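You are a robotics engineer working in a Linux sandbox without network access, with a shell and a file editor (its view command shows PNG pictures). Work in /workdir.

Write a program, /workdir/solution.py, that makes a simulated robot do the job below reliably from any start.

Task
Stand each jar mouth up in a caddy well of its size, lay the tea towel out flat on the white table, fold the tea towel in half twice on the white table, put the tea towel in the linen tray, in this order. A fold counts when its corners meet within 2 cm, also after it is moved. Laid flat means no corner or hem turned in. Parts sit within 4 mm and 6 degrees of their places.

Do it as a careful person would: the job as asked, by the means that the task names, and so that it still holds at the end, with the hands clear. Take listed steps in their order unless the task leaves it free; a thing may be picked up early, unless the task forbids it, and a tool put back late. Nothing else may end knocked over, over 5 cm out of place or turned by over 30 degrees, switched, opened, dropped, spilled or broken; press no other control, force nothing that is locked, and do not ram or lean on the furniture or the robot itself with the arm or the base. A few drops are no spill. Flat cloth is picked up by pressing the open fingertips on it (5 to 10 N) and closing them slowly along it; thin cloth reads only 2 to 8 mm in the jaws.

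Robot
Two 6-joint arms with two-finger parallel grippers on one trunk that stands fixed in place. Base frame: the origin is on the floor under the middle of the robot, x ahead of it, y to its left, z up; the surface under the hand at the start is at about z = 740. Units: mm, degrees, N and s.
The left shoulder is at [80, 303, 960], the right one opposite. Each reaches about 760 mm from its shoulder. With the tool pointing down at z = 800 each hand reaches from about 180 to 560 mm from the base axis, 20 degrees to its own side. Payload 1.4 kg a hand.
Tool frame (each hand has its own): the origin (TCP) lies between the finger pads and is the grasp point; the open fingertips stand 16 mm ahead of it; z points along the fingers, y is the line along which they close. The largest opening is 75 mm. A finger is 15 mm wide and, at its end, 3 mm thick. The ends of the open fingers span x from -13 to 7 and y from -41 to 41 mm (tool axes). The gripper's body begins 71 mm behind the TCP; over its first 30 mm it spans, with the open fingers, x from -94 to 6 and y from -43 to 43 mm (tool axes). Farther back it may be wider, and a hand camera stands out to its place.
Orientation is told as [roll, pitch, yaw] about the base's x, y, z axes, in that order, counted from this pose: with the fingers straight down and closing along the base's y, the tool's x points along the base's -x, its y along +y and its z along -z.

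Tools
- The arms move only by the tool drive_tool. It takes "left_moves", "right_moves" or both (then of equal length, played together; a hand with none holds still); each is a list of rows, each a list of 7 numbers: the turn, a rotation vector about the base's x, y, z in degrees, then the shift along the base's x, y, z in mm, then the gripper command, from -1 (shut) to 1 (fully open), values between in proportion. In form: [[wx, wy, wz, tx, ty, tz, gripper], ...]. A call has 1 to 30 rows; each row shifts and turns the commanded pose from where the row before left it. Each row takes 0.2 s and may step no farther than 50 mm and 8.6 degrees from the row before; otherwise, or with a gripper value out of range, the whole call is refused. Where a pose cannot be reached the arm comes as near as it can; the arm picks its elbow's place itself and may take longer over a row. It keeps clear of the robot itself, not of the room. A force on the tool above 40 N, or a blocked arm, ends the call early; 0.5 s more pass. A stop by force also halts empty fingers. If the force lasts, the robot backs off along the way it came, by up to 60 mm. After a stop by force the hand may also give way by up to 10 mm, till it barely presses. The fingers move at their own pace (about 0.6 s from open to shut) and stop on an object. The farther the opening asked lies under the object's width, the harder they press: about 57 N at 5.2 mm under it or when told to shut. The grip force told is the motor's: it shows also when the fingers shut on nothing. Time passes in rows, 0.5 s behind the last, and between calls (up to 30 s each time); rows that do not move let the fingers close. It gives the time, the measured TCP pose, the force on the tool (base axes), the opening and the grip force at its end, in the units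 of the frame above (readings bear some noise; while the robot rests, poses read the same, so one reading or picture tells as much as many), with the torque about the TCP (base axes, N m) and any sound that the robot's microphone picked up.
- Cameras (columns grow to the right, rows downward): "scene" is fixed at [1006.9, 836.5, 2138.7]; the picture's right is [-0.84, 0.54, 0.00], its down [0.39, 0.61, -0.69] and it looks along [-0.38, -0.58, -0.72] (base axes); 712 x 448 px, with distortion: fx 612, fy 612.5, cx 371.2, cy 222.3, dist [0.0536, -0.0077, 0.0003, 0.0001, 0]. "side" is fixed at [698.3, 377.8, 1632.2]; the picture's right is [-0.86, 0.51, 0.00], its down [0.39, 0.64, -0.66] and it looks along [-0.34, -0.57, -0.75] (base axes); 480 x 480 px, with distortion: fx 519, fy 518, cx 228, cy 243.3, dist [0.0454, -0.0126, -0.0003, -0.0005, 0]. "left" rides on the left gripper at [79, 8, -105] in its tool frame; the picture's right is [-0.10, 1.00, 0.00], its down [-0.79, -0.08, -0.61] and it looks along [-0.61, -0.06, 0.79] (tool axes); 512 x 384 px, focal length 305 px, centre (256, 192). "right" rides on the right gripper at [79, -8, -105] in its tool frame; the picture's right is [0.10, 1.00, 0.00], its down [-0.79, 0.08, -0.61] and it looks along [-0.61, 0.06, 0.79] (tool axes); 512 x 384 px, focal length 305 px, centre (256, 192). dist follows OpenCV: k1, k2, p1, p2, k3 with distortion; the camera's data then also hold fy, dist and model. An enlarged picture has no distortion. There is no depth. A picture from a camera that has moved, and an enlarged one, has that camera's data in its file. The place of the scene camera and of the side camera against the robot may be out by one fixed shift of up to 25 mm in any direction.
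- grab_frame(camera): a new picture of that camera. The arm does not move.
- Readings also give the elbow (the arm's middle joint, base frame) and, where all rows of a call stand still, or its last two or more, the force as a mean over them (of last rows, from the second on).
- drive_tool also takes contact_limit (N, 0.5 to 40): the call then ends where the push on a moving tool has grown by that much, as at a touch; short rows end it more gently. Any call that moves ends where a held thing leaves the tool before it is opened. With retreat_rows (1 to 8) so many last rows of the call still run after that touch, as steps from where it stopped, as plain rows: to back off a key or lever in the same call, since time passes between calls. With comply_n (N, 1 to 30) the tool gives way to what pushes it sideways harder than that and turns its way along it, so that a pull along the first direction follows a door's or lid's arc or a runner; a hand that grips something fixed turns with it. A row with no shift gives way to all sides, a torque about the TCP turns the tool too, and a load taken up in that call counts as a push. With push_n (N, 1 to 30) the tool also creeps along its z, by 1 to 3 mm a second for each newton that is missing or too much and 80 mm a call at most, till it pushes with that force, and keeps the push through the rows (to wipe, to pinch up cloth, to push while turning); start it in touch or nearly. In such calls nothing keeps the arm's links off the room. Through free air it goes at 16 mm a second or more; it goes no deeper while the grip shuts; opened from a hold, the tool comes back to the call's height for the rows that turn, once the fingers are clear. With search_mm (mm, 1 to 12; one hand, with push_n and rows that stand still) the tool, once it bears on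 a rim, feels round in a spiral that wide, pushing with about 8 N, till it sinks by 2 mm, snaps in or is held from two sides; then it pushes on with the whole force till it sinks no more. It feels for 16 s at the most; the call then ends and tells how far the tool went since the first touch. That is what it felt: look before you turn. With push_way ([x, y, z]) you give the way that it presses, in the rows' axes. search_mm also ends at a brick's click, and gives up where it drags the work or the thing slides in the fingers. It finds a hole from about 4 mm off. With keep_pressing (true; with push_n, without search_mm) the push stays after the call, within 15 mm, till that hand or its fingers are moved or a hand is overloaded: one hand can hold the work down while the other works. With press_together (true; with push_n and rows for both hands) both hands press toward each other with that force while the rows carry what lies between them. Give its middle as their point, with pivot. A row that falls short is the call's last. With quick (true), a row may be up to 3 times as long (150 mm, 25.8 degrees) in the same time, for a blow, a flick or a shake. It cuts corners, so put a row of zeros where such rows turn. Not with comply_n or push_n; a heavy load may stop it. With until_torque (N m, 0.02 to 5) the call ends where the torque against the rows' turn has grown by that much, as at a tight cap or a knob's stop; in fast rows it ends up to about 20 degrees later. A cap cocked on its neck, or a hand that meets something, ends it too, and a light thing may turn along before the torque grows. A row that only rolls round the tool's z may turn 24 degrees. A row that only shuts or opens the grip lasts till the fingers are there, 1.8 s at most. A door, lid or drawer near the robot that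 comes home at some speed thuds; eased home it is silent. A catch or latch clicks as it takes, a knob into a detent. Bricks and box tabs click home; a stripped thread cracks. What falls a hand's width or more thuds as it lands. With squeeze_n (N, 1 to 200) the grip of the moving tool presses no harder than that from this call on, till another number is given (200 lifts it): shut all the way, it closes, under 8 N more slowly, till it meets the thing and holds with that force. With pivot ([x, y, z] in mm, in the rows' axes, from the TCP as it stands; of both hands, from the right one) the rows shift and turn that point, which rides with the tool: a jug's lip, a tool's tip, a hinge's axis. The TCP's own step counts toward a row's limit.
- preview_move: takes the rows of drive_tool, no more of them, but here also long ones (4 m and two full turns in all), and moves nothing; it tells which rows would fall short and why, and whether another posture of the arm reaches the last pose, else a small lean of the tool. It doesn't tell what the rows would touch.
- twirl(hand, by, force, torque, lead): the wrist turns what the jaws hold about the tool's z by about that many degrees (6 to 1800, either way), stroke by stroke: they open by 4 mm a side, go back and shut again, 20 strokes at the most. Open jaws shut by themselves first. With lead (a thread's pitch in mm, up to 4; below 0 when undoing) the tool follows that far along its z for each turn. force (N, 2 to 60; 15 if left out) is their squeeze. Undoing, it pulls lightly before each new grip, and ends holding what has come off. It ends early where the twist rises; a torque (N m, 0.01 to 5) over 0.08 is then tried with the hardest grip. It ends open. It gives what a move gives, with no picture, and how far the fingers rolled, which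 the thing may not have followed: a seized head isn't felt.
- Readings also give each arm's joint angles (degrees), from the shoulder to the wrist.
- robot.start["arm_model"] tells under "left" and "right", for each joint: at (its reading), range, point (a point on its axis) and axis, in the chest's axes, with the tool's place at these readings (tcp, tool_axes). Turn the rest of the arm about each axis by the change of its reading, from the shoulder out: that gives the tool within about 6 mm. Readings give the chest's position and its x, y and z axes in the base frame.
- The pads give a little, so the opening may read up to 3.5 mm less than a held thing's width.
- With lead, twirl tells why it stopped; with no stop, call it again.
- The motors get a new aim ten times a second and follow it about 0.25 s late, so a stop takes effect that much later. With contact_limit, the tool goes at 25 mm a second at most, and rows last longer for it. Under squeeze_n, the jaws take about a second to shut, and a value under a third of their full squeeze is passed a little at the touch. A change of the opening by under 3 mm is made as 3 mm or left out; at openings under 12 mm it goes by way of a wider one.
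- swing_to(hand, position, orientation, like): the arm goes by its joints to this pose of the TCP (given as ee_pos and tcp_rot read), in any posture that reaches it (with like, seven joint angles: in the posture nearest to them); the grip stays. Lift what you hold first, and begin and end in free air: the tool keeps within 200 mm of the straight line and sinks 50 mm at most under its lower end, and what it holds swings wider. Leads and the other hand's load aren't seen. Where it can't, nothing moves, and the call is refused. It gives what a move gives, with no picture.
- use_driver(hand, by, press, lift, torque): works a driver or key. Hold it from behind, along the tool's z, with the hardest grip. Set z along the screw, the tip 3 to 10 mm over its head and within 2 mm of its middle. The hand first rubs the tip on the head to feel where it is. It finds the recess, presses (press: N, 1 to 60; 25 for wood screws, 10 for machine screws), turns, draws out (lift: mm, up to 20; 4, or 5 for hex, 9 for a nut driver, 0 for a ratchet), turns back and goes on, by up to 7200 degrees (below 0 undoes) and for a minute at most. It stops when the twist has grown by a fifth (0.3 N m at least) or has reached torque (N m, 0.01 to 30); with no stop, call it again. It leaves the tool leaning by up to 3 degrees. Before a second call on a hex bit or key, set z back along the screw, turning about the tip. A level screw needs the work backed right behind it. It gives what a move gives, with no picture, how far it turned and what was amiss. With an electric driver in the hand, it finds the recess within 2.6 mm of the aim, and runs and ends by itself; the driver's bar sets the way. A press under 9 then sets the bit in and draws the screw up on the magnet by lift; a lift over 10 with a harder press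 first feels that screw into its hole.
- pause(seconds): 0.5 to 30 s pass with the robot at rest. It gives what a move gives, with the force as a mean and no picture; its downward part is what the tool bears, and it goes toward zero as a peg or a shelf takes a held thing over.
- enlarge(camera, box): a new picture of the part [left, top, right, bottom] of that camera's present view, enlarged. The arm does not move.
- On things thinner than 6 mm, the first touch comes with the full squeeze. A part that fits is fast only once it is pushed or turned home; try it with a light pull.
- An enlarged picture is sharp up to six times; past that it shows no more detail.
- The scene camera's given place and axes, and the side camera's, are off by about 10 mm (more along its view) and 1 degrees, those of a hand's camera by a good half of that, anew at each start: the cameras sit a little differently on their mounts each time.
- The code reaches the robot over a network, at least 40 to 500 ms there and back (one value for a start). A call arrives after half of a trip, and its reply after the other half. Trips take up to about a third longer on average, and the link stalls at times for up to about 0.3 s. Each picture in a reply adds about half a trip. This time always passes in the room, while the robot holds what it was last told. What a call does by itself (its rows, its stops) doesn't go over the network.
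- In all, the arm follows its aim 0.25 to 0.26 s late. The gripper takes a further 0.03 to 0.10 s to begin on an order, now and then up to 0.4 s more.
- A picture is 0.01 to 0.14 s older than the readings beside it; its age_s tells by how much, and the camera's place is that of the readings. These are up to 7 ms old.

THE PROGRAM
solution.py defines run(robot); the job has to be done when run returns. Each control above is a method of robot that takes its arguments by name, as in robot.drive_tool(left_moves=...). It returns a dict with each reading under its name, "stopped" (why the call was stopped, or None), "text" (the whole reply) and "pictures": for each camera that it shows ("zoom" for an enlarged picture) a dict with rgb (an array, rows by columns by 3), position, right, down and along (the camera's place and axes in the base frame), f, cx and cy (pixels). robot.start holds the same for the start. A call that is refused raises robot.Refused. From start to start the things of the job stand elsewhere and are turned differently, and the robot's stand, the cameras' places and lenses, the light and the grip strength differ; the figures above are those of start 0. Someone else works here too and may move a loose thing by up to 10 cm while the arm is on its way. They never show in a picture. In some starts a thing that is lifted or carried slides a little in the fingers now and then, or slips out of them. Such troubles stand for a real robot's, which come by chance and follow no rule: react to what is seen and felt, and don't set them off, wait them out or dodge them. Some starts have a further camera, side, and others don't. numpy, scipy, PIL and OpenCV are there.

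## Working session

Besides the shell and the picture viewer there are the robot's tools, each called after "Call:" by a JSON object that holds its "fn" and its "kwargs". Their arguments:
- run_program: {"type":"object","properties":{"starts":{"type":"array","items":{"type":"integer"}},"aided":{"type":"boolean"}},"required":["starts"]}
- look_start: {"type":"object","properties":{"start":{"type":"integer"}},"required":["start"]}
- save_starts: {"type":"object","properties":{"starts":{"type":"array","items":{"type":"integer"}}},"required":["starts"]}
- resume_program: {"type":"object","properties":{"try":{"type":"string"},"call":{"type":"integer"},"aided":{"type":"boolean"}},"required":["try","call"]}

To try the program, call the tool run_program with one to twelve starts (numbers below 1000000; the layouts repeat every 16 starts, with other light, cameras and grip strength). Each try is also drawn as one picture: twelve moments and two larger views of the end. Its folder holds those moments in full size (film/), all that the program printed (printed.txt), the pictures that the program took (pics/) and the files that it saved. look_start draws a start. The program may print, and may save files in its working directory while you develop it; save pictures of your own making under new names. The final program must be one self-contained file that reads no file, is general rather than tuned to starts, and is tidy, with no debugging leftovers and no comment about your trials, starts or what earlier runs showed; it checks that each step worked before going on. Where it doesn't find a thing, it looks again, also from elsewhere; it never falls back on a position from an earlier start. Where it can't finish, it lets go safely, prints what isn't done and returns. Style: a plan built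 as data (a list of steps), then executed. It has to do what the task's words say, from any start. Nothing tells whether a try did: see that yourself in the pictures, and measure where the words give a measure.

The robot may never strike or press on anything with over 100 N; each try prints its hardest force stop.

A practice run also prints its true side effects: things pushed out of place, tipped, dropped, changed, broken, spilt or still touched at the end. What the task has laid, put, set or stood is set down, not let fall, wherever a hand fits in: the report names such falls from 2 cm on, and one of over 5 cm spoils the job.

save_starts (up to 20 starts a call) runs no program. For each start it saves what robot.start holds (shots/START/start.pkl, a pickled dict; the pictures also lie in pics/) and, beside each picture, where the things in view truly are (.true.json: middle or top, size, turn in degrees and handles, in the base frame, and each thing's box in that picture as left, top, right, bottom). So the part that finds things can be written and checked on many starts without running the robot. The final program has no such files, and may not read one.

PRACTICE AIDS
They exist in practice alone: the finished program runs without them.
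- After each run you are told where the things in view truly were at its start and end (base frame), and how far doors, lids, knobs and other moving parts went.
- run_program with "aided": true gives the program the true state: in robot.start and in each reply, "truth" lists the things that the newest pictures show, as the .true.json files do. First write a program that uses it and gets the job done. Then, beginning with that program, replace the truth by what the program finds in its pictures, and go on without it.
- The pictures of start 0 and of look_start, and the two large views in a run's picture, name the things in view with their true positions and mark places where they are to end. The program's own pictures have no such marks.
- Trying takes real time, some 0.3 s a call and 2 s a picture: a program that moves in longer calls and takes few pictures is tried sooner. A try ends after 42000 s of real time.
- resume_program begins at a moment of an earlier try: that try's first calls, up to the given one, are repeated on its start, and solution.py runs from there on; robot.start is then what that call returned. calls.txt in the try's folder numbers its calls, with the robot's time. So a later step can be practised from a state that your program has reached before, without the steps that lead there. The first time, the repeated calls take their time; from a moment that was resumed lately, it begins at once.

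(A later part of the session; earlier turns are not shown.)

View /workdir/view/a.png

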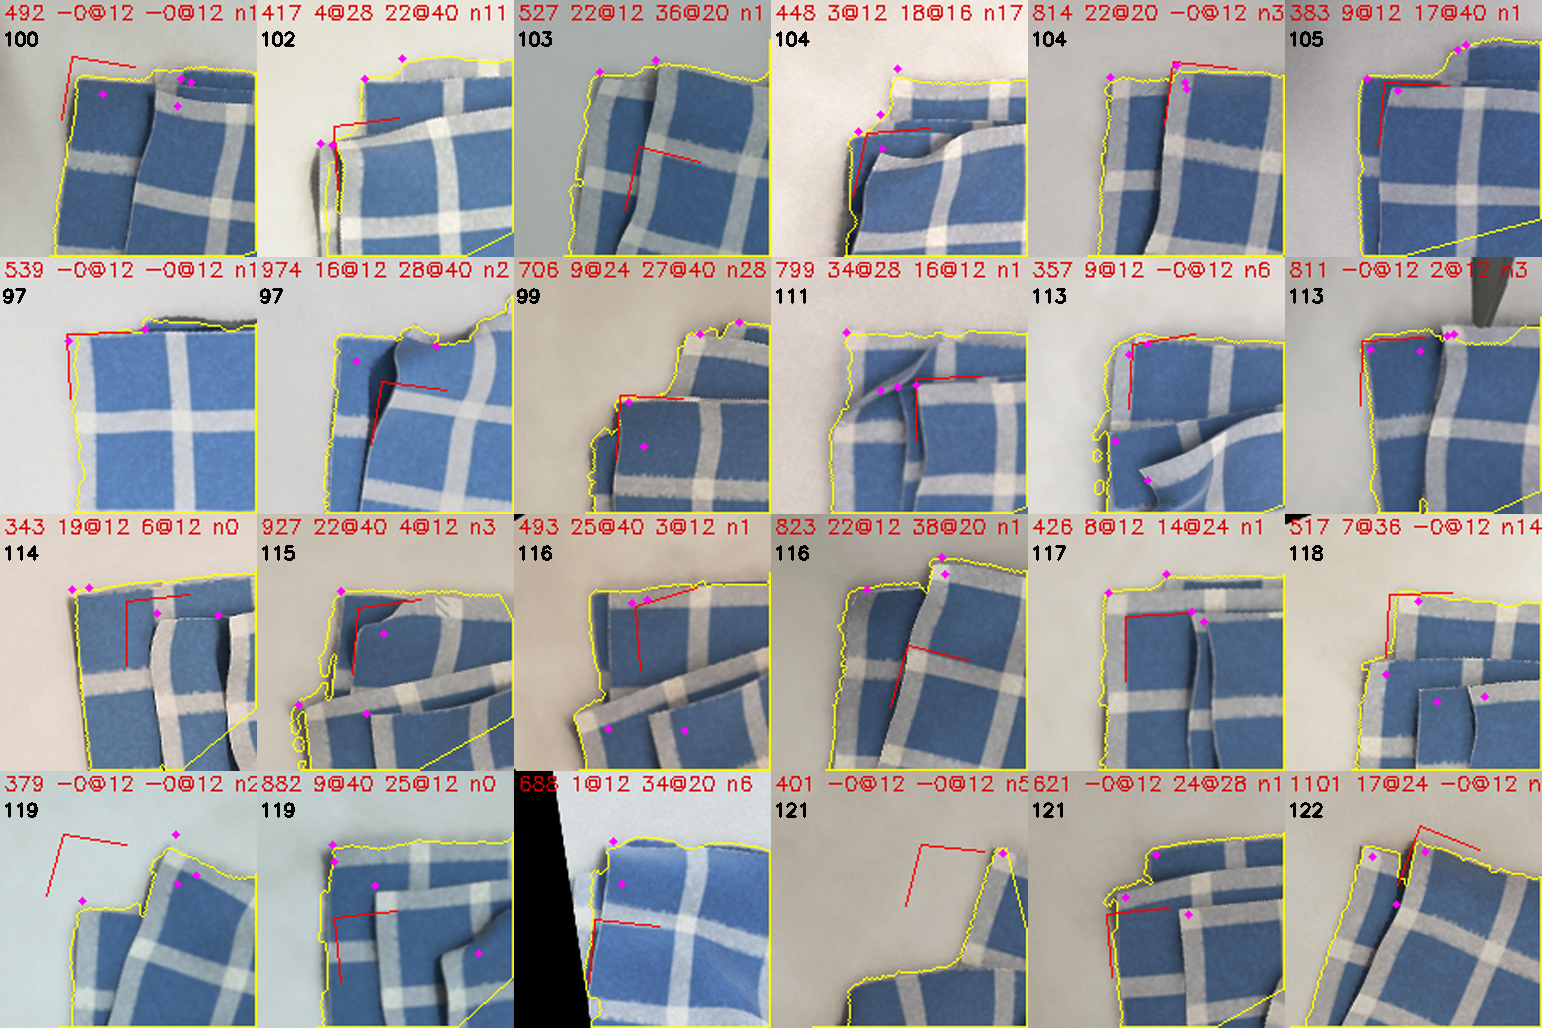

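```bash
cd /workdir; cat dev/t105.py; python3 dev/t105.py 108 109 | cut -c1-200; cat dev/pick.py
```

```text
import re,glob,sys
for run in sys.argv[1:]:
  for d in sorted(glob.glob(f'/workdir/runs/{run}_*')):
    on=False
    for l in open(d+'/out.txt'):
        if 'HAUL Doubling' in l: on=True; print('==',d.split('start')[1])
        if 'STEP FAILED' in l: on=False
        if not on: continue
        b=l.split('] ',1)[-1].strip()
        if b.startswith('see_towel'): print('  ',re.sub(r"array|'|\.(?=[,\]])|seen \S+ |, 'err'.*",'',b[10:])[:150])
        elif b.startswith(('will_do','ledges','top_layer','Corner','see_corner')): print('       ',b[:170])
        elif b.startswith('HAUL') and 'Doubling' not in b: print('     ',b[:30])
== 100
      HAUL Hooking HOOK c9.4 gap27 t
   (t489, area 0.24 rag 11, sides, ([194, 168, 171, 158]), true, [5, 33, 17, 35, 31, 15], ([ 1,  3,  1, 14])
        ledges -0@12 -0@12 n1 at [ 466. -156.] top [-2. -8.] true c0[41, 1] c2[10, 7] c1[45, 2] c3[40, 12]
        will_do (np.True_, 'its corne', 1, 2)
      HAUL Slide WIDE_TOUCH c9.8 gap
   (t515, area 0.25 rag 10, sides, ([164, 173, 171, 196]), true, [4, 23, 44, 37, 34, 45], ([2, 4, 1, 8])
      HAUL Slide WIDE_TOUCH c1.0 gap
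   (t533, area 0.25 rag 10, sides, ([167, 166, 200, 164]), true, [3, 22, 44, 37, 35, 45], ([2, 4, 1, 8])
      HAUL Towing SCOOP c5.0 gap999 
   (t561, area 0.25 rag 21, sides, ([165, 184, 161, 195]), true, [3, 22, 30, 45, 42, 32], ([ 6,  7,  5, 13])
        ledges 24@40 13@32 n1 at [ 333. -318.] top [16.  9.] true c2[-6, 7] c0[35, 1] c1[38, 2] c3[11, 18]
      HAUL Nudge NUDGE c3.6 gap999 t
   (t578, area 0.25 rag 12, sides, ([180, 168, 196, 158]), true, [4, 15, 34, 44, 41, 36], ([ 5,  7,  5, 12])
        ledges 15@40 13@36 n1 at [ 330. -320.] top [11.  7.] true c0[30, 4] c2[-10, 9] c1[33, 4] c3[0, 18]
      HAUL Nudge NUDGE c2.1 gap999 t
   (t595, area 0.26 rag 20, sides, ([180, 172, 195, 164]), true, [3, 13, 38, 44, 41, 41], ([ 6,  7,  5, 13])
        ledges 5@12 6@12 n1 at [ 329. -310.] top [5. 6.] true c2[-2, 11] c0[39, 6] c1[42, 6] c3[4, 19]
        will_do (np.False_, 'its corne', 7, 5)
== 102
      HAUL Hooking HOOK c7.9 gap25 t
   (t411, area 0.25 rag 15, sides, ([152, 184, 158, 209]), true, [7, 17, 44, 30, 29, 46], ([7, 2, 2, 1])
        ledges 4@28 22@40 n11 at [460. 150.] top [ 0. 19.] true c3[27, -7] c1[-5, 26] c2[12, 1] c0[-1, 27]
      HAUL Nudge NUDGE c0.5 gap999 t
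   (t434, area 0.22 rag 12, sides, ([149, 170, 150, 189]), true, [7, 16, 37, 27, 21, 43], ([5, 1, 3, 1])
        ledges 5@16 16@36 n13 at [454. 152.] top [ 5. 11.] true c1[-1, 15] c3[34, -10] c2[19, -3] c0[4, 10]
      HAUL Nudge NUDGE c0.4 gap999 t
   (t451, area 0.24 rag 16, sides, ([152, 184, 157, 196]), true, [9, 18, 37, 27, 20, 44], ([5, 1, 1, 1])
        ledges 4@16 13@36 n18 at [460. 165.] top [ 5. 15.] true c1[0, 24] c2[20, 7] c3[36, -1] c0[4, 17]
      HAUL Nudge NUDGE c0.4 gap999 t
   (t474, area 0.24 rag 10, sides, ([152, 182, 153, 195]), true, [17, 15, 26, 23, 13, 38], ([6, 1, 1, 1])
        ledges 5@28 4@32 n1 at [466. 160.] top [0. 3.] true c1[-6, 14] c2[12, -1] c3[26, -7] c0[1, -1]
        will_do (np.True_, 'its corne', -13, 1)
      HAUL Slide WIDE_TOUCH c2.0 gap
   (t499, area 0.23 rag 13, sides, ([147, 192, 153, 189]), true, [17, 17, 28, 23, 13, 40], ([7, 1, 1, 1])
      HAUL Towing SCOOP c3.0 gap999 
   (t523, area 0.23 rag 10, sides, ([144, 191, 144, 194]), true, [29, 20, 14, 24, 12, 41], ([14, 17,  5,  5])
        ledges 15@28 1@12 n9 at [ 494. -298.] top [10.  1.] true c3[19, -2] c2[2, 7] c0[9, 3] c1[-10, 24]
      HAUL Nudge NUDGE c6.6 gap999 t
   (t542, area 0.23 rag 13, sides, ([162, 192, 125, 193]), true, [27, 19, 26, 19, 18, 38], ([23,  5,  5,  5])
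        ledges 8@40 -0@12 n1 at [ 488. -304.] top [-1.  1.] true c1[-16, 18] c2[-6, 1] c3[11, -8] c0[-5, 0]
        will_do (np.True_, 'its corne', 1, 3)
== 103
      HAUL Hooking HOOK c8.7 gap21 t
   (t524, area 0.26 rag 21, sides, ([162, 187, 184, 185]), true, [22, 6, 85, 57, 79, 63], ([7, 5, 1, 1])
        ledges 22@12 36@20 n1 at [429. 133.] top [19. 27.] true c1[25, -6] c0[3, -2]
      HAUL Nudge NUDGE c0.3 gap999 t
   (t543, area 0.26 rag 18, sides, ([156, 192, 188, 180]), true, [23, 6, 83, 55, 77, 61], ([6, 1, 2, 1])
        ledges 16@16 26@16 n2 at [428. 132.] top [15. 19.] true c1[24, -12] c0[3, -6]
      HAUL Nudge NUDGE c0.3 gap999 t
   (t564, area 0.26 rag 18, sides, ([156, 200, 188, 175]), true, [24, 6, 85, 56, 79, 62], ([6, 1, 2, 1])
        ledges 22@12 25@12 n2 at [424. 133.] top [22. 17.] true c1[28, -11] c0[6, -3]
      HAUL Nudge NUDGE c0.3 gap999 t
   (t583, area 0.27 rag 20, sides, ([155, 197, 193, 180]), true, [22, 7, 88, 59, 81, 66], ([4, 1, 2, 1])
        ledges 22@20 9@12 n12 at [433. 150.] top [20. 10.] true c1[22, 7] c0[2, 15]
      HAUL Nudge NUDGE c0.3 gap999 t
   (t608, area 0.27 rag 12, sides, ([154, 195, 180, 191]), true, [13, 9, 89, 71, 82, 78], ([3, 1, 1, 1])
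        ledges 10@28 2@20 n10 at [433. 143.] top [8. 1.] true c1[7, 0] c0[-2, 9]
      HAUL Nudge NUDGE c0.3 gap999 t
   (t628, area 0.27 rag 14, sides, ([149, 196, 182, 196]), true, [14, 8, 90, 70, 82, 77], ([2, 1, 1, 1])
        ledges 9@20 1@20 n8 at [429. 143.] top [ 8. -2.] true c1[11, -3] c0[1, 7]
        will_do (np.False_, 'its corne', 27, 7)
== 104
      HAUL Hooking HOOK c8.5 gap25 t
   (t445, area 0.21 rag 15, sides, ([181, 130, 178, 161]), true, [19, 17, 35, 11, 29, 19], ([ 1,  1,  1, 14])
        ledges 3@12 18@16 n17 at [ 446. -146.] top [ 7. 22.] true c0[19, -4] c1[13, 15] c2[4, 21] c3[13, 28]
      HAUL Nudge NUDGE c0.3 gap999 t
   (t464, area 0.22 rag 22, sides, ([177, 152, 181, 157]), true, [16, 21, 31, 8, 23, 20], ([ 1,  1,  1, 18])
        ledges 2@12 13@20 n15 at [ 445. -147.] top [ 4. 14.] true c0[21, -4] c1[13, 10] c2[5, 13] c3[14, 21]
      HAUL Nudge NUDGE c0.3 gap999 t
   (t485, area 0.22 rag 10, sides, ([175, 151, 174, 160]), true, [16, 21, 31, 9, 23, 20], ([ 1,  1,  1, 19])
        ledges 1@12 10@20 n14 at [ 453. -156.] top [ 2. 14.] true c0[16, 0] c1[10, 15] c2[1, 19] c3[11, 25]
      HAUL Nudge NUDGE c0.3 gap999 t
   (t504, area 0.22 rag 15, sides, ([159, 142, 188, 163]), true, [14, 21, 27, 9, 22, 19], ([ 1,  1,  1, 19])
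        ledges 0@12 7@24 n12 at [ 445. -156.] top [2. 7.] true c0[23, -3] c1[15, 9] c2[6, 10] c3[15, 16]
        will_do (np.False_, 'its corne', 11, 2)
== 104
      HAUL Hooking HOOK c8.7 gap24 t
   (t811, area 0.24 rag 13, sides, ([155, 186, 154, 188]), true, [27, 3, 30, 10, 31, 7], ([7, 2, 1, 2])
        ledges 22@20 -0@12 n3 at [430. 121.] top [27. -6.] true c2[32, 5] c1[28, -4] c3[31, 2] c0[2, 0]
      HAUL Nudge NUDGE c0.3 gap999 t
   (t831, area 0.24 rag 17, sides, ([164, 182, 156, 194]), true, [17, 3, 29, 23, 31, 21], ([4, 1, 1, 2])
        ledges 13@20 -0@12 n7 at [430. 130.] top [13. -2.] true c1[15, -5] c2[31, 12] c3[30, 9] c0[1, 4]
      HAUL Nudge NUDGE c0.3 gap999 t
   (t852, area 0.25 rag 16, sides, ([181, 184, 140, 194]), true, [8, 3, 29, 30, 32, 27], ([4, 1, 1, 2])
        ledges 5@16 -0@12 n5 at [426. 130.] top [ 6. -2.] true c1[6, -3] c2[31, 12] c3[30, 10] c0[1, 4]
        will_do (np.False_, 'its corne', 26, 21)
== 105
      HAUL Hooking HOOK c8.8 gap24 t
   (t380, area 0.26 rag 20, sides, ([212, 171, 187, 151]), true, [4, 13, 33, 37, 41, 29], ([1, 1, 1, 3])
        ledges 9@12 17@40 n1 at [ 428. -131.] top [9. 2.] true c0[41, -13] c1[37, -11] c2[2, 1] c3[14, 6]
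      HAUL Nudge NUDGE c0.3 gap999 t
   (t400, area 0.25 rag 11, sides, ([195, 169, 183, 152]), true, [3, 11, 28, 35, 38, 25], ([1, 1, 1, 4])
        ledges 9@12 8@36 n1 at [ 431. -139.] top [10. -0.] true c0[39, -7] c1[36, -6] c2[2, 2] c3[12, 3]
        will_do (np.False_, 'its corne', 2, 0)
== 105
      HAUL Hooking HOOK c8.8 gap20 t
   (t660, area 0.25 rag 42, sides, ([232, 175, 154, 157]), true, [29, 3, 50, 55, 53, 53], ([1, 6, 1, 1])
== 97
      HAUL Hooking HOOK c8.2 gap34 t
   (t534, area 0.49 rag 9, sides, ([197, 301, 189, 304]), true, [10, 31, 308, 307, 315, 300], ([11,  8,  1,  2])
        ledges -0@12 -0@12 n1 at [ 333. -106.] top [-4.  0.] true c2[27, -2] c3[-4, 3]
        ledges -0@12 -0@12 n0 at [ 643. -102.] top [-1. -1.] true c1[5, 6] c0[0, -2]
        will_do (np.True_, 'its corne', -12, 3)
== 97
      HAUL Hooking HOOK c8.4 gap30 t
   (t612, area 0.26 rag 39, sides, ([221, 105, 193, 220]), true, [172, 179, 56, 186, 234, 150], ([2, 4, 7, 6])
== 97
      HAUL Hooking HOOK c8.1 gap35 t
   (t971, area 0.26 rag 12, sides, ([183, 184, 180, 171]), true, [27, 32, 38, 79, 70, 49], ([1, 3, 1, 1])
        ledges 16@12 28@40 n2 at [ 409. -130.] top [19. 19.] true c2[8, 11] c3[40, 5]
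      HAUL Nudge NUDGE c0.3 gap999 t
   (t989, area 0.26 rag 9, sides, ([179, 185, 177, 171]), true, [29, 30, 39, 80, 68, 50], ([1, 3, 1, 1])
        ledges 16@12 18@40 n2 at [ 413. -122.] top [18.  9.] true c2[4, 1] c3[34, -1]
== 99
      HAUL Hooking HOOK c9.2 gap26 t
   (t703, area 0.26 rag 22, sides, ([206, 158, 197, 157]), true, [16, 18, 49, 53, 39, 61], ([3, 5, 1, 1])
        ledges 9@24 27@40 n28 at [ 437. -148.] top [11. 24.] true c3[21, 44] c2[15, 27] c0[42, 0] c1[58, -5]
        will_do (np.False_, 'its corne', 9, 6)
== 111
      HAUL Hooking HOOK c7.6 gap22 t
   (t451, area 0.34 rag 78, sides, ([237, 240, 237, 240]), true, [212, 138, 145, 54, 193, 115], ([1, 3, 1, 1])
== 111
      HAUL Hooking HOOK c6.8 gap27 t
   (t796, area 0.27 rag 22, sides, ([202, 159, 197, 168]), true, [37, 12, 37, 23, 30, 20], ([ 1, 27,  5, 14])
        ledges 34@28 16@12 n1 at [ 434. -110.] top [27. 17.] true c0[-1, -1] c2[20, 21] c3[27, 20] c1[12, 22]
      HAUL Nudge NUDGE c0.3 gap999 t
   (t813, area 0.26 rag 25, sides, ([205, 150, 191, 172]), true, [24, 3, 26, 20, 26, 17], ([ 1, 21,  6,  9])
        ledges 16@12 19@12 n2 at [ 429. -114.] top [13. 20.] true c0[1, 2] c2[16, 22] c3[15, 22] c1[5, 14]
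== 113
      HAUL Hooking HOOK c6.1 gap23 t
   (t354, area 0.25 rag 32, sides, ([240, 147, 186, 154]), true, [8, 20, 53, 37, 42, 50], ([ 1,  2, 13,  9])
        ledges 9@12 -0@12 n6 at [ 481. -163.] top [11.  4.] true c0[17, 4] c1[9, 8] c3[17, 57] c2[4, 42]
        will_do (np.False_, 'its corne', 20, 1)
== 113
      HAUL Hooking HOOK c8.0 gap19 t
   (t808, area 0.23 rag 8, sides, ([192, 173, 182, 133]), true, [3, 19, 13, 33, 30, 16], ([7, 6, 4, 2])
        ledges -0@12 2@12 n3 at [ 473. -160.] top [0. 3.] true c3[22, 7] c2[4, 6] c1[36, 0] c0[33, 1]
        will_do (np.True_, 'its corne', -14, 26)
== 114
      HAUL Hooking HOOK c8.1 gap25 t
   (t340, area 0.25 rag 16, sides, ([163, 179, 177, 183]), true, [26, 7, 53, 35, 59, 29], ([18,  8, 10,  7])
        ledges 19@12 6@12 n0 at [473. 155.] top [19.  4.] true c3[4, -1] c1[31, 9] c2[-2, -1] c0[55, 9]
      HAUL Nudge NUDGE c0.3 gap999 t
   (t357, area 0.25 rag 23, sides, ([167, 189, 170, 185]), true, [29, 8, 45, 24, 51, 19], ([ 9, 10,  9,  5])
        ledges 9@12 7@12 n0 at [474. 156.] top [8. 6.] true c3[6, 1] c0[50, 10] c2[-1, 1] c1[20, 13]
        will_do (np.False_, 'its corne', 17, 1)
== 115
      HAUL Hooking HOOK c9.0 gap22 t
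   (t393, area 0.27 rag 77, sides, ([218, 257, 132, 173]), true, [132, 120, 53, 45, 106, 157], ([16,  3,  1,  1])
== 115
      HAUL Hooking HOOK c8.6 gap27 t
   (t696, area 0.31 rag 70, sides, ([238, 200, 263, 144]), true, [178, 163, 46, 152, 124, 221], ([1, 1, 1, 1])
== 115
      HAUL Hooking HOOK c8.9 gap19 t
   (t924, area 0.24 rag 22, sides, ([136, 177, 169, 224]), true, [27, 24, 46, 49, 49, 33], ([18, 12,  5,  3])
        ledges 22@40 4@12 n3 at [501. 176.] top [9. 7.] true c3[19, 17] c2[3, 0] c1[12, 48] c0[-14, 45]
== 116
      HAUL Hooking HOOK c7.9 gap28 t
   (t490, area 0.24 rag 19, sides, ([193, 154, 179, 154]), true, [30, 6, 53, 54, 51, 53], ([9, 7, 1, 2])
        ledges 25@40 3@12 n1 at [ 513. -175.] top [17.  6.] true c2[16, 5] c3[22, 3] c1[36, 55] c0[7, 54]
      HAUL Nudge NUDGE c0.3 gap999 t
   (t509, area 0.24 rag 34, sides, ([230, 152, 157, 170]), true, [30, 6, 53, 54, 51, 53], ([7, 7, 1, 2])
        ledges 29@40 5@12 n2 at [ 517. -169.] top [17.  9.] true c2[9, 3] c3[15, 3] c1[23, 55] c0[-7, 51]
      HAUL Nudge NUDGE c0.3 gap999 t
   (t526, area 0.24 rag 21, sides, ([195, 145, 182, 166]), true, [21, 7, 53, 59, 49, 61], ([7, 9, 1, 2])
        ledges 11@40 7@12 n1 at [ 513. -160.] top [-1. 11.] true c2[6, -8] c3[13, -10] c0[-2, 41] c1[17, 50]
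      HAUL Nudge NUDGE c0.3 gap999 t
   (t545, area 0.24 rag 43, sides, ([229, 144, 168, 165]), true, [16, 7, 53, 58, 49, 60], ([8, 7, 1, 2])
        ledges 11@40 7@16 n21 at [ 492. -172.] top [13. 10.] true c2[30, -5] c3[36, -6] c1[19, 52] c0[9, 39]
        will_do (np.False_, 'its corne', 38, 5)
== 116
      HAUL Hooking HOOK c7.9 gap29 t
   (t820, area 0.23 rag 16, sides, ([154, 187, 153, 175]), true, [34, 48, 53, 35, 8, 74], ([ 5, 17,  1,  7])
        ledges 22@12 38@20 n1 at [454. 139.] top [23. 21.] true c2[38, -7] c0[37, -14] c1[8, -1]
== 117
      HAUL Hooking HOOK c8.4 gap21 t
   (t423, area 0.26 rag 13, sides, ([166, 189, 176, 185]), true, [24, 7, 33, 25, 39, 18], ([2, 1, 7, 4])
        ledges 8@12 14@24 n1 at [407. 109.] top [ 8. 10.] true c1[24, -7] c0[1, 1] c3[34, 8] c2[39, 12]
      HAUL Nudge NUDGE c0.3 gap999 t
   (t440, area 0.27 rag 13, sides, ([175, 189, 176, 181]), true, [24, 9, 33, 21, 41, 15], ([2, 1, 7, 4])
        ledges 8@12 11@24 n2 at [406. 108.] top [8. 7.] true c1[25, -8] c0[2, 0] c3[35, 3] c2[43, 2]
      HAUL Nudge NUDGE c0.3 gap999 t
   (t460, area 0.27 rag 17, sides, ([164, 187, 186, 190]), true, [24, 9, 34, 21, 42, 13], ([2, 1, 6, 4])
        ledges 10@12 12@24 n1 at [404. 106.] top [11.  6.] true c1[26, -10] c0[3, -3] c3[36, -3] c2[45, -3]
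        will_do (np.False_, 'its corne', 29, 3)
== 118
      HAUL Hooking HOOK c7.5 gap37 t
   (t514, area 0.24 rag 24, sides, ([204, 170, 175, 151]), true, [32, 19, 46, 23, 40, 40], ([1, 9, 6, 6])
        ledges 7@36 -0@12 n14 at [ 465. -175.] top [11.  1.] true c0[22, 4] c2[29, 43] c3[48, 42] c1[9, 32]
        will_do (np.True_, 'its corne', 1, 3)
      HAUL Slide WIDE_TOUCH c9.9 gap
   (t540, area 0.24 rag 29, sides, ([153, 174, 147, 227]), true, [31, 8, 52, 20, 44, 26], ([ 2,  9,  6, 10])
      HAUL Slide WIDE_TOUCH c1.1 gap
   (t558, area 0.24 rag 27, sides, ([168, 146, 222, 161]), true, [33, 9, 51, 19, 43, 25], ([1, 9, 5, 9])
      HAUL Towing SCOOP c3.3 gap999 
   (t584, area 0.23 rag 29, sides, ([148, 175, 141, 221]), true, [26, 7, 41, 17, 39, 21], ([ 7, 12,  9, 11])
        ledges 21@12 28@12 n0 at [ 284. -324.] top [18. 31.] true c0[-2, -3] c2[7, 34] c3[14, 34] c1[-4, 22]
      HAUL Nudge NUDGE c5.4 gap999 t
   (t605, area 0.22 rag 25, sides, ([144, 170, 146, 208]), true, [22, 6, 32, 15, 33, 17], ([ 6, 17, 12, 12])
        ledges 20@12 19@12 n1 at [ 284. -320.] top [16. 23.] true c0[-5, -3] c2[6, 27] c3[11, 24] c1[-3, 16]
      HAUL Nudge NUDGE c5.7 gap999 t
   (t624, area 0.23 rag 29, sides, ([149, 181, 139, 212]), true, [21, 2, 30, 15, 30, 14], ([ 5, 17, 12, 14])
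        ledges 14@40 20@12 n1 at [ 286. -318.] top [ 9. 22.] true c0[-2, -5] c2[9, 22] c3[8, 22] c1[-1, 12]
      HAUL Nudge NUDGE c6.1 gap999 t
   (t644, area 0.22 rag 30, sides, ([140, 192, 141, 190]), true, [22, 4, 23, 14, 23, 10], ([ 6, 27, 20, 23])
        ledges 15@40 8@12 n1 at [ 287. -326.] top [ 6. 12.] true c0[-6, 2] c2[5, 17] c3[3, 15] c1[-4, 9]
      HAUL Nudge NUDGE c3.3 gap999 t
   (t665, area 0.21 rag 26, sides, ([143, 190, 134, 188]), true, [22, 5, 22, 13, 22, 9], ([ 5, 26, 19, 22])
        ledges 10@24 12@24 n1 at [ 287. -326.] top [ 4. 13.] true c0[-5, 0] c2[3, 15] c3[-1, 14] c1[-3, 5]
      HAUL Nudge NUDGE c6.4 gap999 t
   (t687, area 0.21 rag 23, sides, ([151, 188, 128, 188]), true, [23, 5, 23, 13, 24, 8], ([ 6, 27, 20, 23])
        ledges 13@36 4@12 n1 at [ 285. -328.] top [ 4. 10.] true c0[-6, -1] c2[4, 15] c3[0, 13] c1[-5, 8]
      HAUL Nudge NUDGE c4.0 gap999 t
   (t707, area 0.21 rag 26, sides, ([150, 191, 128, 189]), true, [11, 5, 14, 14, 15, 11], ([ 5, 16, 12, 14])
        ledges 10@40 6@12 n1 at [ 285. -324.] top [3. 9.] true c0[-4, 0] c2[6, 10] c3[1, 10] c1[-3, -1]
      HAUL Nudge NUDGE c2.8 gap999 t
   (t725, area 0.21 rag 29, sides, ([137, 188, 136, 191]), true, [11, 5, 12, 13, 14, 10], ([ 5, 16, 12, 14])
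        ledges 8@24 6@12 n1 at [ 286. -327.] top [2. 8.] true c0[-6, 0] c2[1, 9] c3[-4, 8] c1[-6, -1]
        will_do (np.False_, 'its corne', 9, 6)
== 119
      HAUL Hooking HOOK c11.0 gap20 
   (t376, area 0.26 rag 17, sides, ([166, 201, 162, 183]), true, [45, 8, 18, 38, 19, 46], ([1, 1, 1, 1])
        ledges -0@12 -0@12 n24 at [439. 125.] top [-5. -5.] true c0[39, -5] c1[2, 21] c2[40, 14] c3[47, 10]
        will_do (np.False_, 'its corne', 8, 1)
== 119
      HAUL Hooking HOOK c8.3 gap19 t
   (t879, area 0.25 rag 22, sides, ([176, 189, 147, 194]), true, [48, 12, 23, 67, 20, 71], ([ 7,  9,  1, 11])
        ledges 9@40 25@12 n0 at [501. 170.] top [ 0. 28.] true c2[0, 5] c0[16, 15] c1[56, 41] c3[-1, -1]
== 120
      HAUL Hooking HOOK c8.4 gap32 t
   (t685, area 0.24 rag 18, sides, ([204, 161, 121, 228]), true, [95, 204, 145, 17, 112, 192], ([ 1,  1,  2, 16])
        ledges 1@12 34@20 n6 at [465. 112.] top [ 2. 28.] true c1[12, 14] c2[9, -3]
      HAUL Nudge NUDGE c0.5 gap999 t
   (t702, area 0.23 rag 78, sides, ([160, 263, 160, 263]), true, [96, 222, 148, 29, 124, 197], ([ 1,  1,  1, 18])
== 120
      HAUL Hooking HOOK c9.4 gap25 t
   (t963, area 0.28 rag 59, sides, ([301, 122, 178, 220]), true, [203, 199, 28, 56, 176, 226], ([ 3, 49,  1,  9])
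== 121
      HAUL Hooking HOOK c8.4 gap30 t
   (t398, area 0.29 rag 33, sides, ([172, 221, 213, 168]), true, [90, 65, 69, 148, 87, 92], ([ 5,  1, 10, 29])
        ledges -0@12 -0@12 n51 at [ 410. -164.] top [29. -1.] true c0[61, 2]
        will_do (np.False_, 'its corne', 31, 2)
== 121
      HAUL Hooking HOOK c8.7 gap30 t
   (t618, area 0.25 rag 24, sides, ([226, 161, 163, 168]), true, [64, 24, 29, 88, 26, 89], ([ 5,  5,  6, 18])
        ledges -0@12 24@28 n16 at [ 461. -158.] top [ 1. 26.] true c0[32, 26] c2[20, 3] c3[8, 19]
      HAUL Nudge NUDGE c0.3 gap999 t
   (t639, area 0.26 rag 21, sides, ([210, 156, 186, 169]), true, [60, 24, 26, 82, 24, 82], ([14,  7,  7, 21])
        ledges -0@12 17@28 n12 at [ 467. -155.] top [-6. 18.] true c2[14, 2] c0[29, 19] c3[4, 19]
      HAUL Nudge NUDGE c0.3 gap999 t
   (t658, area 0.24 rag 12, sides, ([195, 157, 171, 159]), true, [60, 26, 28, 81, 23, 81], ([14,  7,  7, 26])
        ledges -0@12 15@24 n13 at [ 465. -162.] top [-3. 16.] true c2[16, 3] c0[34, 15] c3[9, 19]
      HAUL Nudge NUDGE c0.3 gap999 t
   (t677, area 0.24 rag 11, sides, ([189, 153, 175, 162]), true, [57, 25, 29, 77, 23, 80], ([15,  7,  6, 25])
        ledges -0@12 12@20 n11 at [ 470. -164.] top [-3. 12.] true c2[13, 3] c0[32, 12] c3[4, 17]
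      HAUL Nudge NUDGE c0.3 gap999 t
   (t694, area 0.24 rag 12, sides, ([185, 163, 180, 156]), true, [63, 17, 20, 69, 11, 76], ([12,  7,  4, 16])
        ledges -0@12 -0@12 n7 at [ 468. -165.] top [-10.   2.] true c2[14, 2] c0[22, 0] c3[3, 8]
        will_do (np.True_, 'its corne', -1, 7)
      HAUL Slide WIDE_TOUCH c9.8 gap
   (t723, area 0.25 rag 17, sides, ([165, 195, 162, 180]), true, [62, 20, 22, 65, 7, 73], ([ 7,  5,  3, 16])
      HAUL Slide WIDE_TOUCH c0.9 gap
   (t742, area 0.25 rag 21, sides, ([187, 156, 192, 166]), true, [59, 19, 22, 64, 7, 70], ([ 6,  4,  3, 15])
      HAUL Towing SCOOP c6.3 gap999 
   (t770, area 0.27 rag 15, sides, ([202, 177, 190, 155]), true, [54, 20, 26, 63, 10, 70], ([11,  9,  8, 21])
        ledges 23@16 10@40 n10 at [ 248. -257.] top [25.  5.] true c2[8, -1] c1[64, 26] c0[18, -1] c3[-3, 11]
      HAUL Nudge NUDGE c13.7 gap999 
   (t789, area 0.25 rag 16, sides, ([203, 186, 194, 130]), true, [50, 12, 21, 55, 10, 58], ([15,  9,  9,  5])
        ledges 7@12 6@12 n6 at [ 246. -258.] top [8. 4.] true c3[-5, 6] c1[50, 24] c2[2, -2] c0[10, -4]
        will_do (np.True_, 'its corne', -4, 17)
== 122
      HAUL Hooking HOOK c5.2 gap27 t
   (t652, area 0.24 rag 46, sides, ([225, 133, 184, 176]), true, [18, 25, 39, 27, 45, 29], ([7, 3, 1, 1])
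== 122
      HAUL Hooking HOOK c7.1 gap27 t
   (t1098, area 0.24 rag 37, sides, ([135, 186, 173, 208]), true, [20, 44, 65, 24, 21, 60], ([4, 3, 2, 3])
        ledges 17@24 -0@12 n0 at [ 444. -129.] top [23. -9.] true c2[13, 22] c1[24, 1] c0[4, 3]
# pick.py COLS RUN start:tag,tag ...
import sys,os,cv2,numpy as np
cols=int(sys.argv[1]); run=sys.argv[2]; ims=[]; H=min(449,1560//cols)
for a in sys.argv[3:]:
    s,tags=a.split(':')
    for t in tags.split(','):
        im=cv2.imread(f'/workdir/runs/{run}_start{s}/t{t}.png'); cv2.putText(im,f's{s}',(60,16),0,.6,(0,0,200),2); ims.append(cv2.resize(im,(H,H),interpolation=cv2.INTER_AREA))
ims+=[0*ims[0]]*(-len(ims)%cols); cv2.imwrite('/workdir/view/a.png',np.vstack([np.hstack(ims[i:i+cols]) for i in range(0,len(ims),cols)]))
```

```bash
cd /workdir; cat dev/jr.py | head -30 | cut -c1-200; cat > dev/t109.py <<'E'
# distance of the true top corner from the crease sides of the outline
import re,glob,sys,pickle,numpy as np
sys.path.insert(0,'/workdir/dev')
import sol
from sol import *
def corners(l):
    m=re.findall(r'\[\[-?\d+, -?\d+, -?\d+\](?:, \[-?\d+, -?\d+, -?\d+\]){3}\]',l)
    return np.array(eval(m[0]),float) if m else None
out=[]
for run in sys.argv[1:]:
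  for d in sorted(glob.glob(f'/workdir/runs/{run}_*')):
    last=None; on=False
    for l in open(d+'/out.txt'):
        c=corners(l)
        if 'HAUL Doubling' in l and last is not None:
            on=True; order=np.argsort(-last[:,0]); far=sorted(order[:2],key=lambda k:last[k,2]+last[3-k,2]); ids=[far[1],far[0],3-far[0],3-far[1]]; n=0
        if 'STEP FAILED' in l: on=False
        if c is not None and ' done ' in l: last=c
        if on and 'see_towel' in l and 'TROUBLE' not in l and np.ptp(last,axis=0).max()<90:
            tag=re.search(r"t\d+",l.split('see_towel')[1])[0]; st,known=pickle.load(open(f'{d}/{tag}.pk','rb')); tw=st.lite
            out.append(dict(name=d.split('start')[1]+tag,n=n,true=last[ids],points=tw.points,outline=tw.outline,corners=tw.corners,dir=d,tag=tag,middle=tw.middle)); n+=1
pickle.dump(out,open('/tmp/q.pk','wb')); print(len(out))
E
python3 build.py >/dev/null; time python3 dev/t109.py 108 109
```

```text
def truth_map(st,robot):
    tt=[t for t in robot.known.values() if t['name']=='white table']
    if not tt: return lambda p: np.array(p,float)
    tt=tt[0]; T=Landmark.table([*tt['top'][:2],tt['yaw']*DEG])
    return lambda p: st.room.table.to_room(T.to_own(np.array(p,float)))
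def jar_truth(robot,st,m):
    f=truth_map(st,robot); js=robot.thing('washed'); c=robot.known['jar caddy']
    if not js: return None
    t=min(js,key=lambda t:norm(f(t['centre'])-m.arm.pose[0])); C=Landmark.caddy([*c['centre'][:2],(c['yaw']+90)*DEG])
    return ((C.to_own(np.array(t['centre']))-[WELL_PLACES[m.well or 0],0,m.kind.height/2+774])@C.axes.T).round(),t['tilt'],c['centre'][:2],c['yaw']
def trace_jars(robot,st):
    trace('measure_jar',lambda r,v,k,f,*a:((r[0]-f).round(1),round(float(r[2]),2)) if norm(r[0]-f)>4 or r[2]<.36 else ...)
    trace('measure_caddy',lambda r,*a:(r[0][:3].round(1),round(float(r[1]),2)))
    trace('next_transfer',lambda t,p:(t.jar.kind.name,t.jar.foot,t.goal.well,t.arm.name,np.array([t.lean,t.pick_yaw,t.place_yaw])/DEG,round(t.merit,1)),JarPlanner)
    for n in('enter','seat'): trace(n,lambda r,m,*a:(r,(m.foot-m.mouth).round(),jar_truth(robot,st,m)),JarMove)
    trace('run',lambda r,m:jar_truth(robot,st,m),JarMove)
    trace('check_grip',lambda r,m:'SLID' if r else ...,JarMove)
    trace('look_for_jars',lambda r,st:[(j.kind.name,j.foot.round(),j.well,(np.array(j.tilt)/DEG).round()) for j in st.room.jars])
    trace('fit_fallen_jar',lambda r,*a:(r[0].middle.round(),(r[0].tilt/DEG).round(),round(r[1],2),[(truth_map(st,robot)(t['centre']).round(),t['tilt']) for t in robot.thing('washed') if t['tilt']>5]))
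    trace('resync',lambda r,*a:'',Rig)
71
real	0m1.220s
user	0m1.028s
sys	0m0.219s
```

```bash
cd /workdir; cat > dev/t110.py <<'E'
import sys,pickle,cv2,numpy as np
Q=[q for q in pickle.load(open('/tmp/q.pk','rb')) if q['n']==0]
T=[]
for q in Q:
    im=cv2.imread(f"{q['dir']}/{q['tag']}.png"); c=im.shape[0]//2; t=cv2.resize(im[c-120:c+120,c-120:c+120],None,fx=1.08,fy=1.08,interpolation=cv2.INTER_CUBIC); cv2.putText(t,q['name'],(2,14),0,.5,(0,0,0),1); T.append(t)
T+=[0*T[0]]*(-len(T)%6); cv2.imwrite('/workdir/view/a.png',np.vstack([np.hstack(T[i:i+6]) for i in range(0,len(T),6)]))
E
python3 dev/t110.py; grep -n "def overlook" -A48 src/50*
```

```text
140:    def overlook(self, arms, points, enlarged=False):
141-        """Views, one for each arm listed, that together show as much of some points as can be."""
142-        views, times_seen = [], np.zeros(len(points))
143-        for arm in arms:
144-            weights = 1 / (1 + 3 * times_seen) ** 2
145-            joints, steepness = self.viewpoints(arm, points, weights)
146-            if not steepness.any():
147-                continue
148-            gain = np.sqrt(steepness) @ weights * (1 - 0.03 * abs(joints - arm.joints).max(axis=1))
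149-            order = np.argsort(-gain)
150-            times_seen += steepness[order[self.visit(arm, joints[order])]]
151-            views.append(self.look(self.cameras[arm.name], surroundings(points, 30) if enlarged else None))
152-        return [view for view in views if view]
153-
154-
155-def surroundings(points, margin, rise=0.0):
156-    """The corners of boxes around points, for choosing what to enlarge."""
157-    steps = np.array(list(itertools.product((-margin, margin), (-margin, margin), (0, rise))))
158-    return (np.reshape(points, (-1, 1, 3)) + steps).reshape(-1, 3)
159-
160-
```

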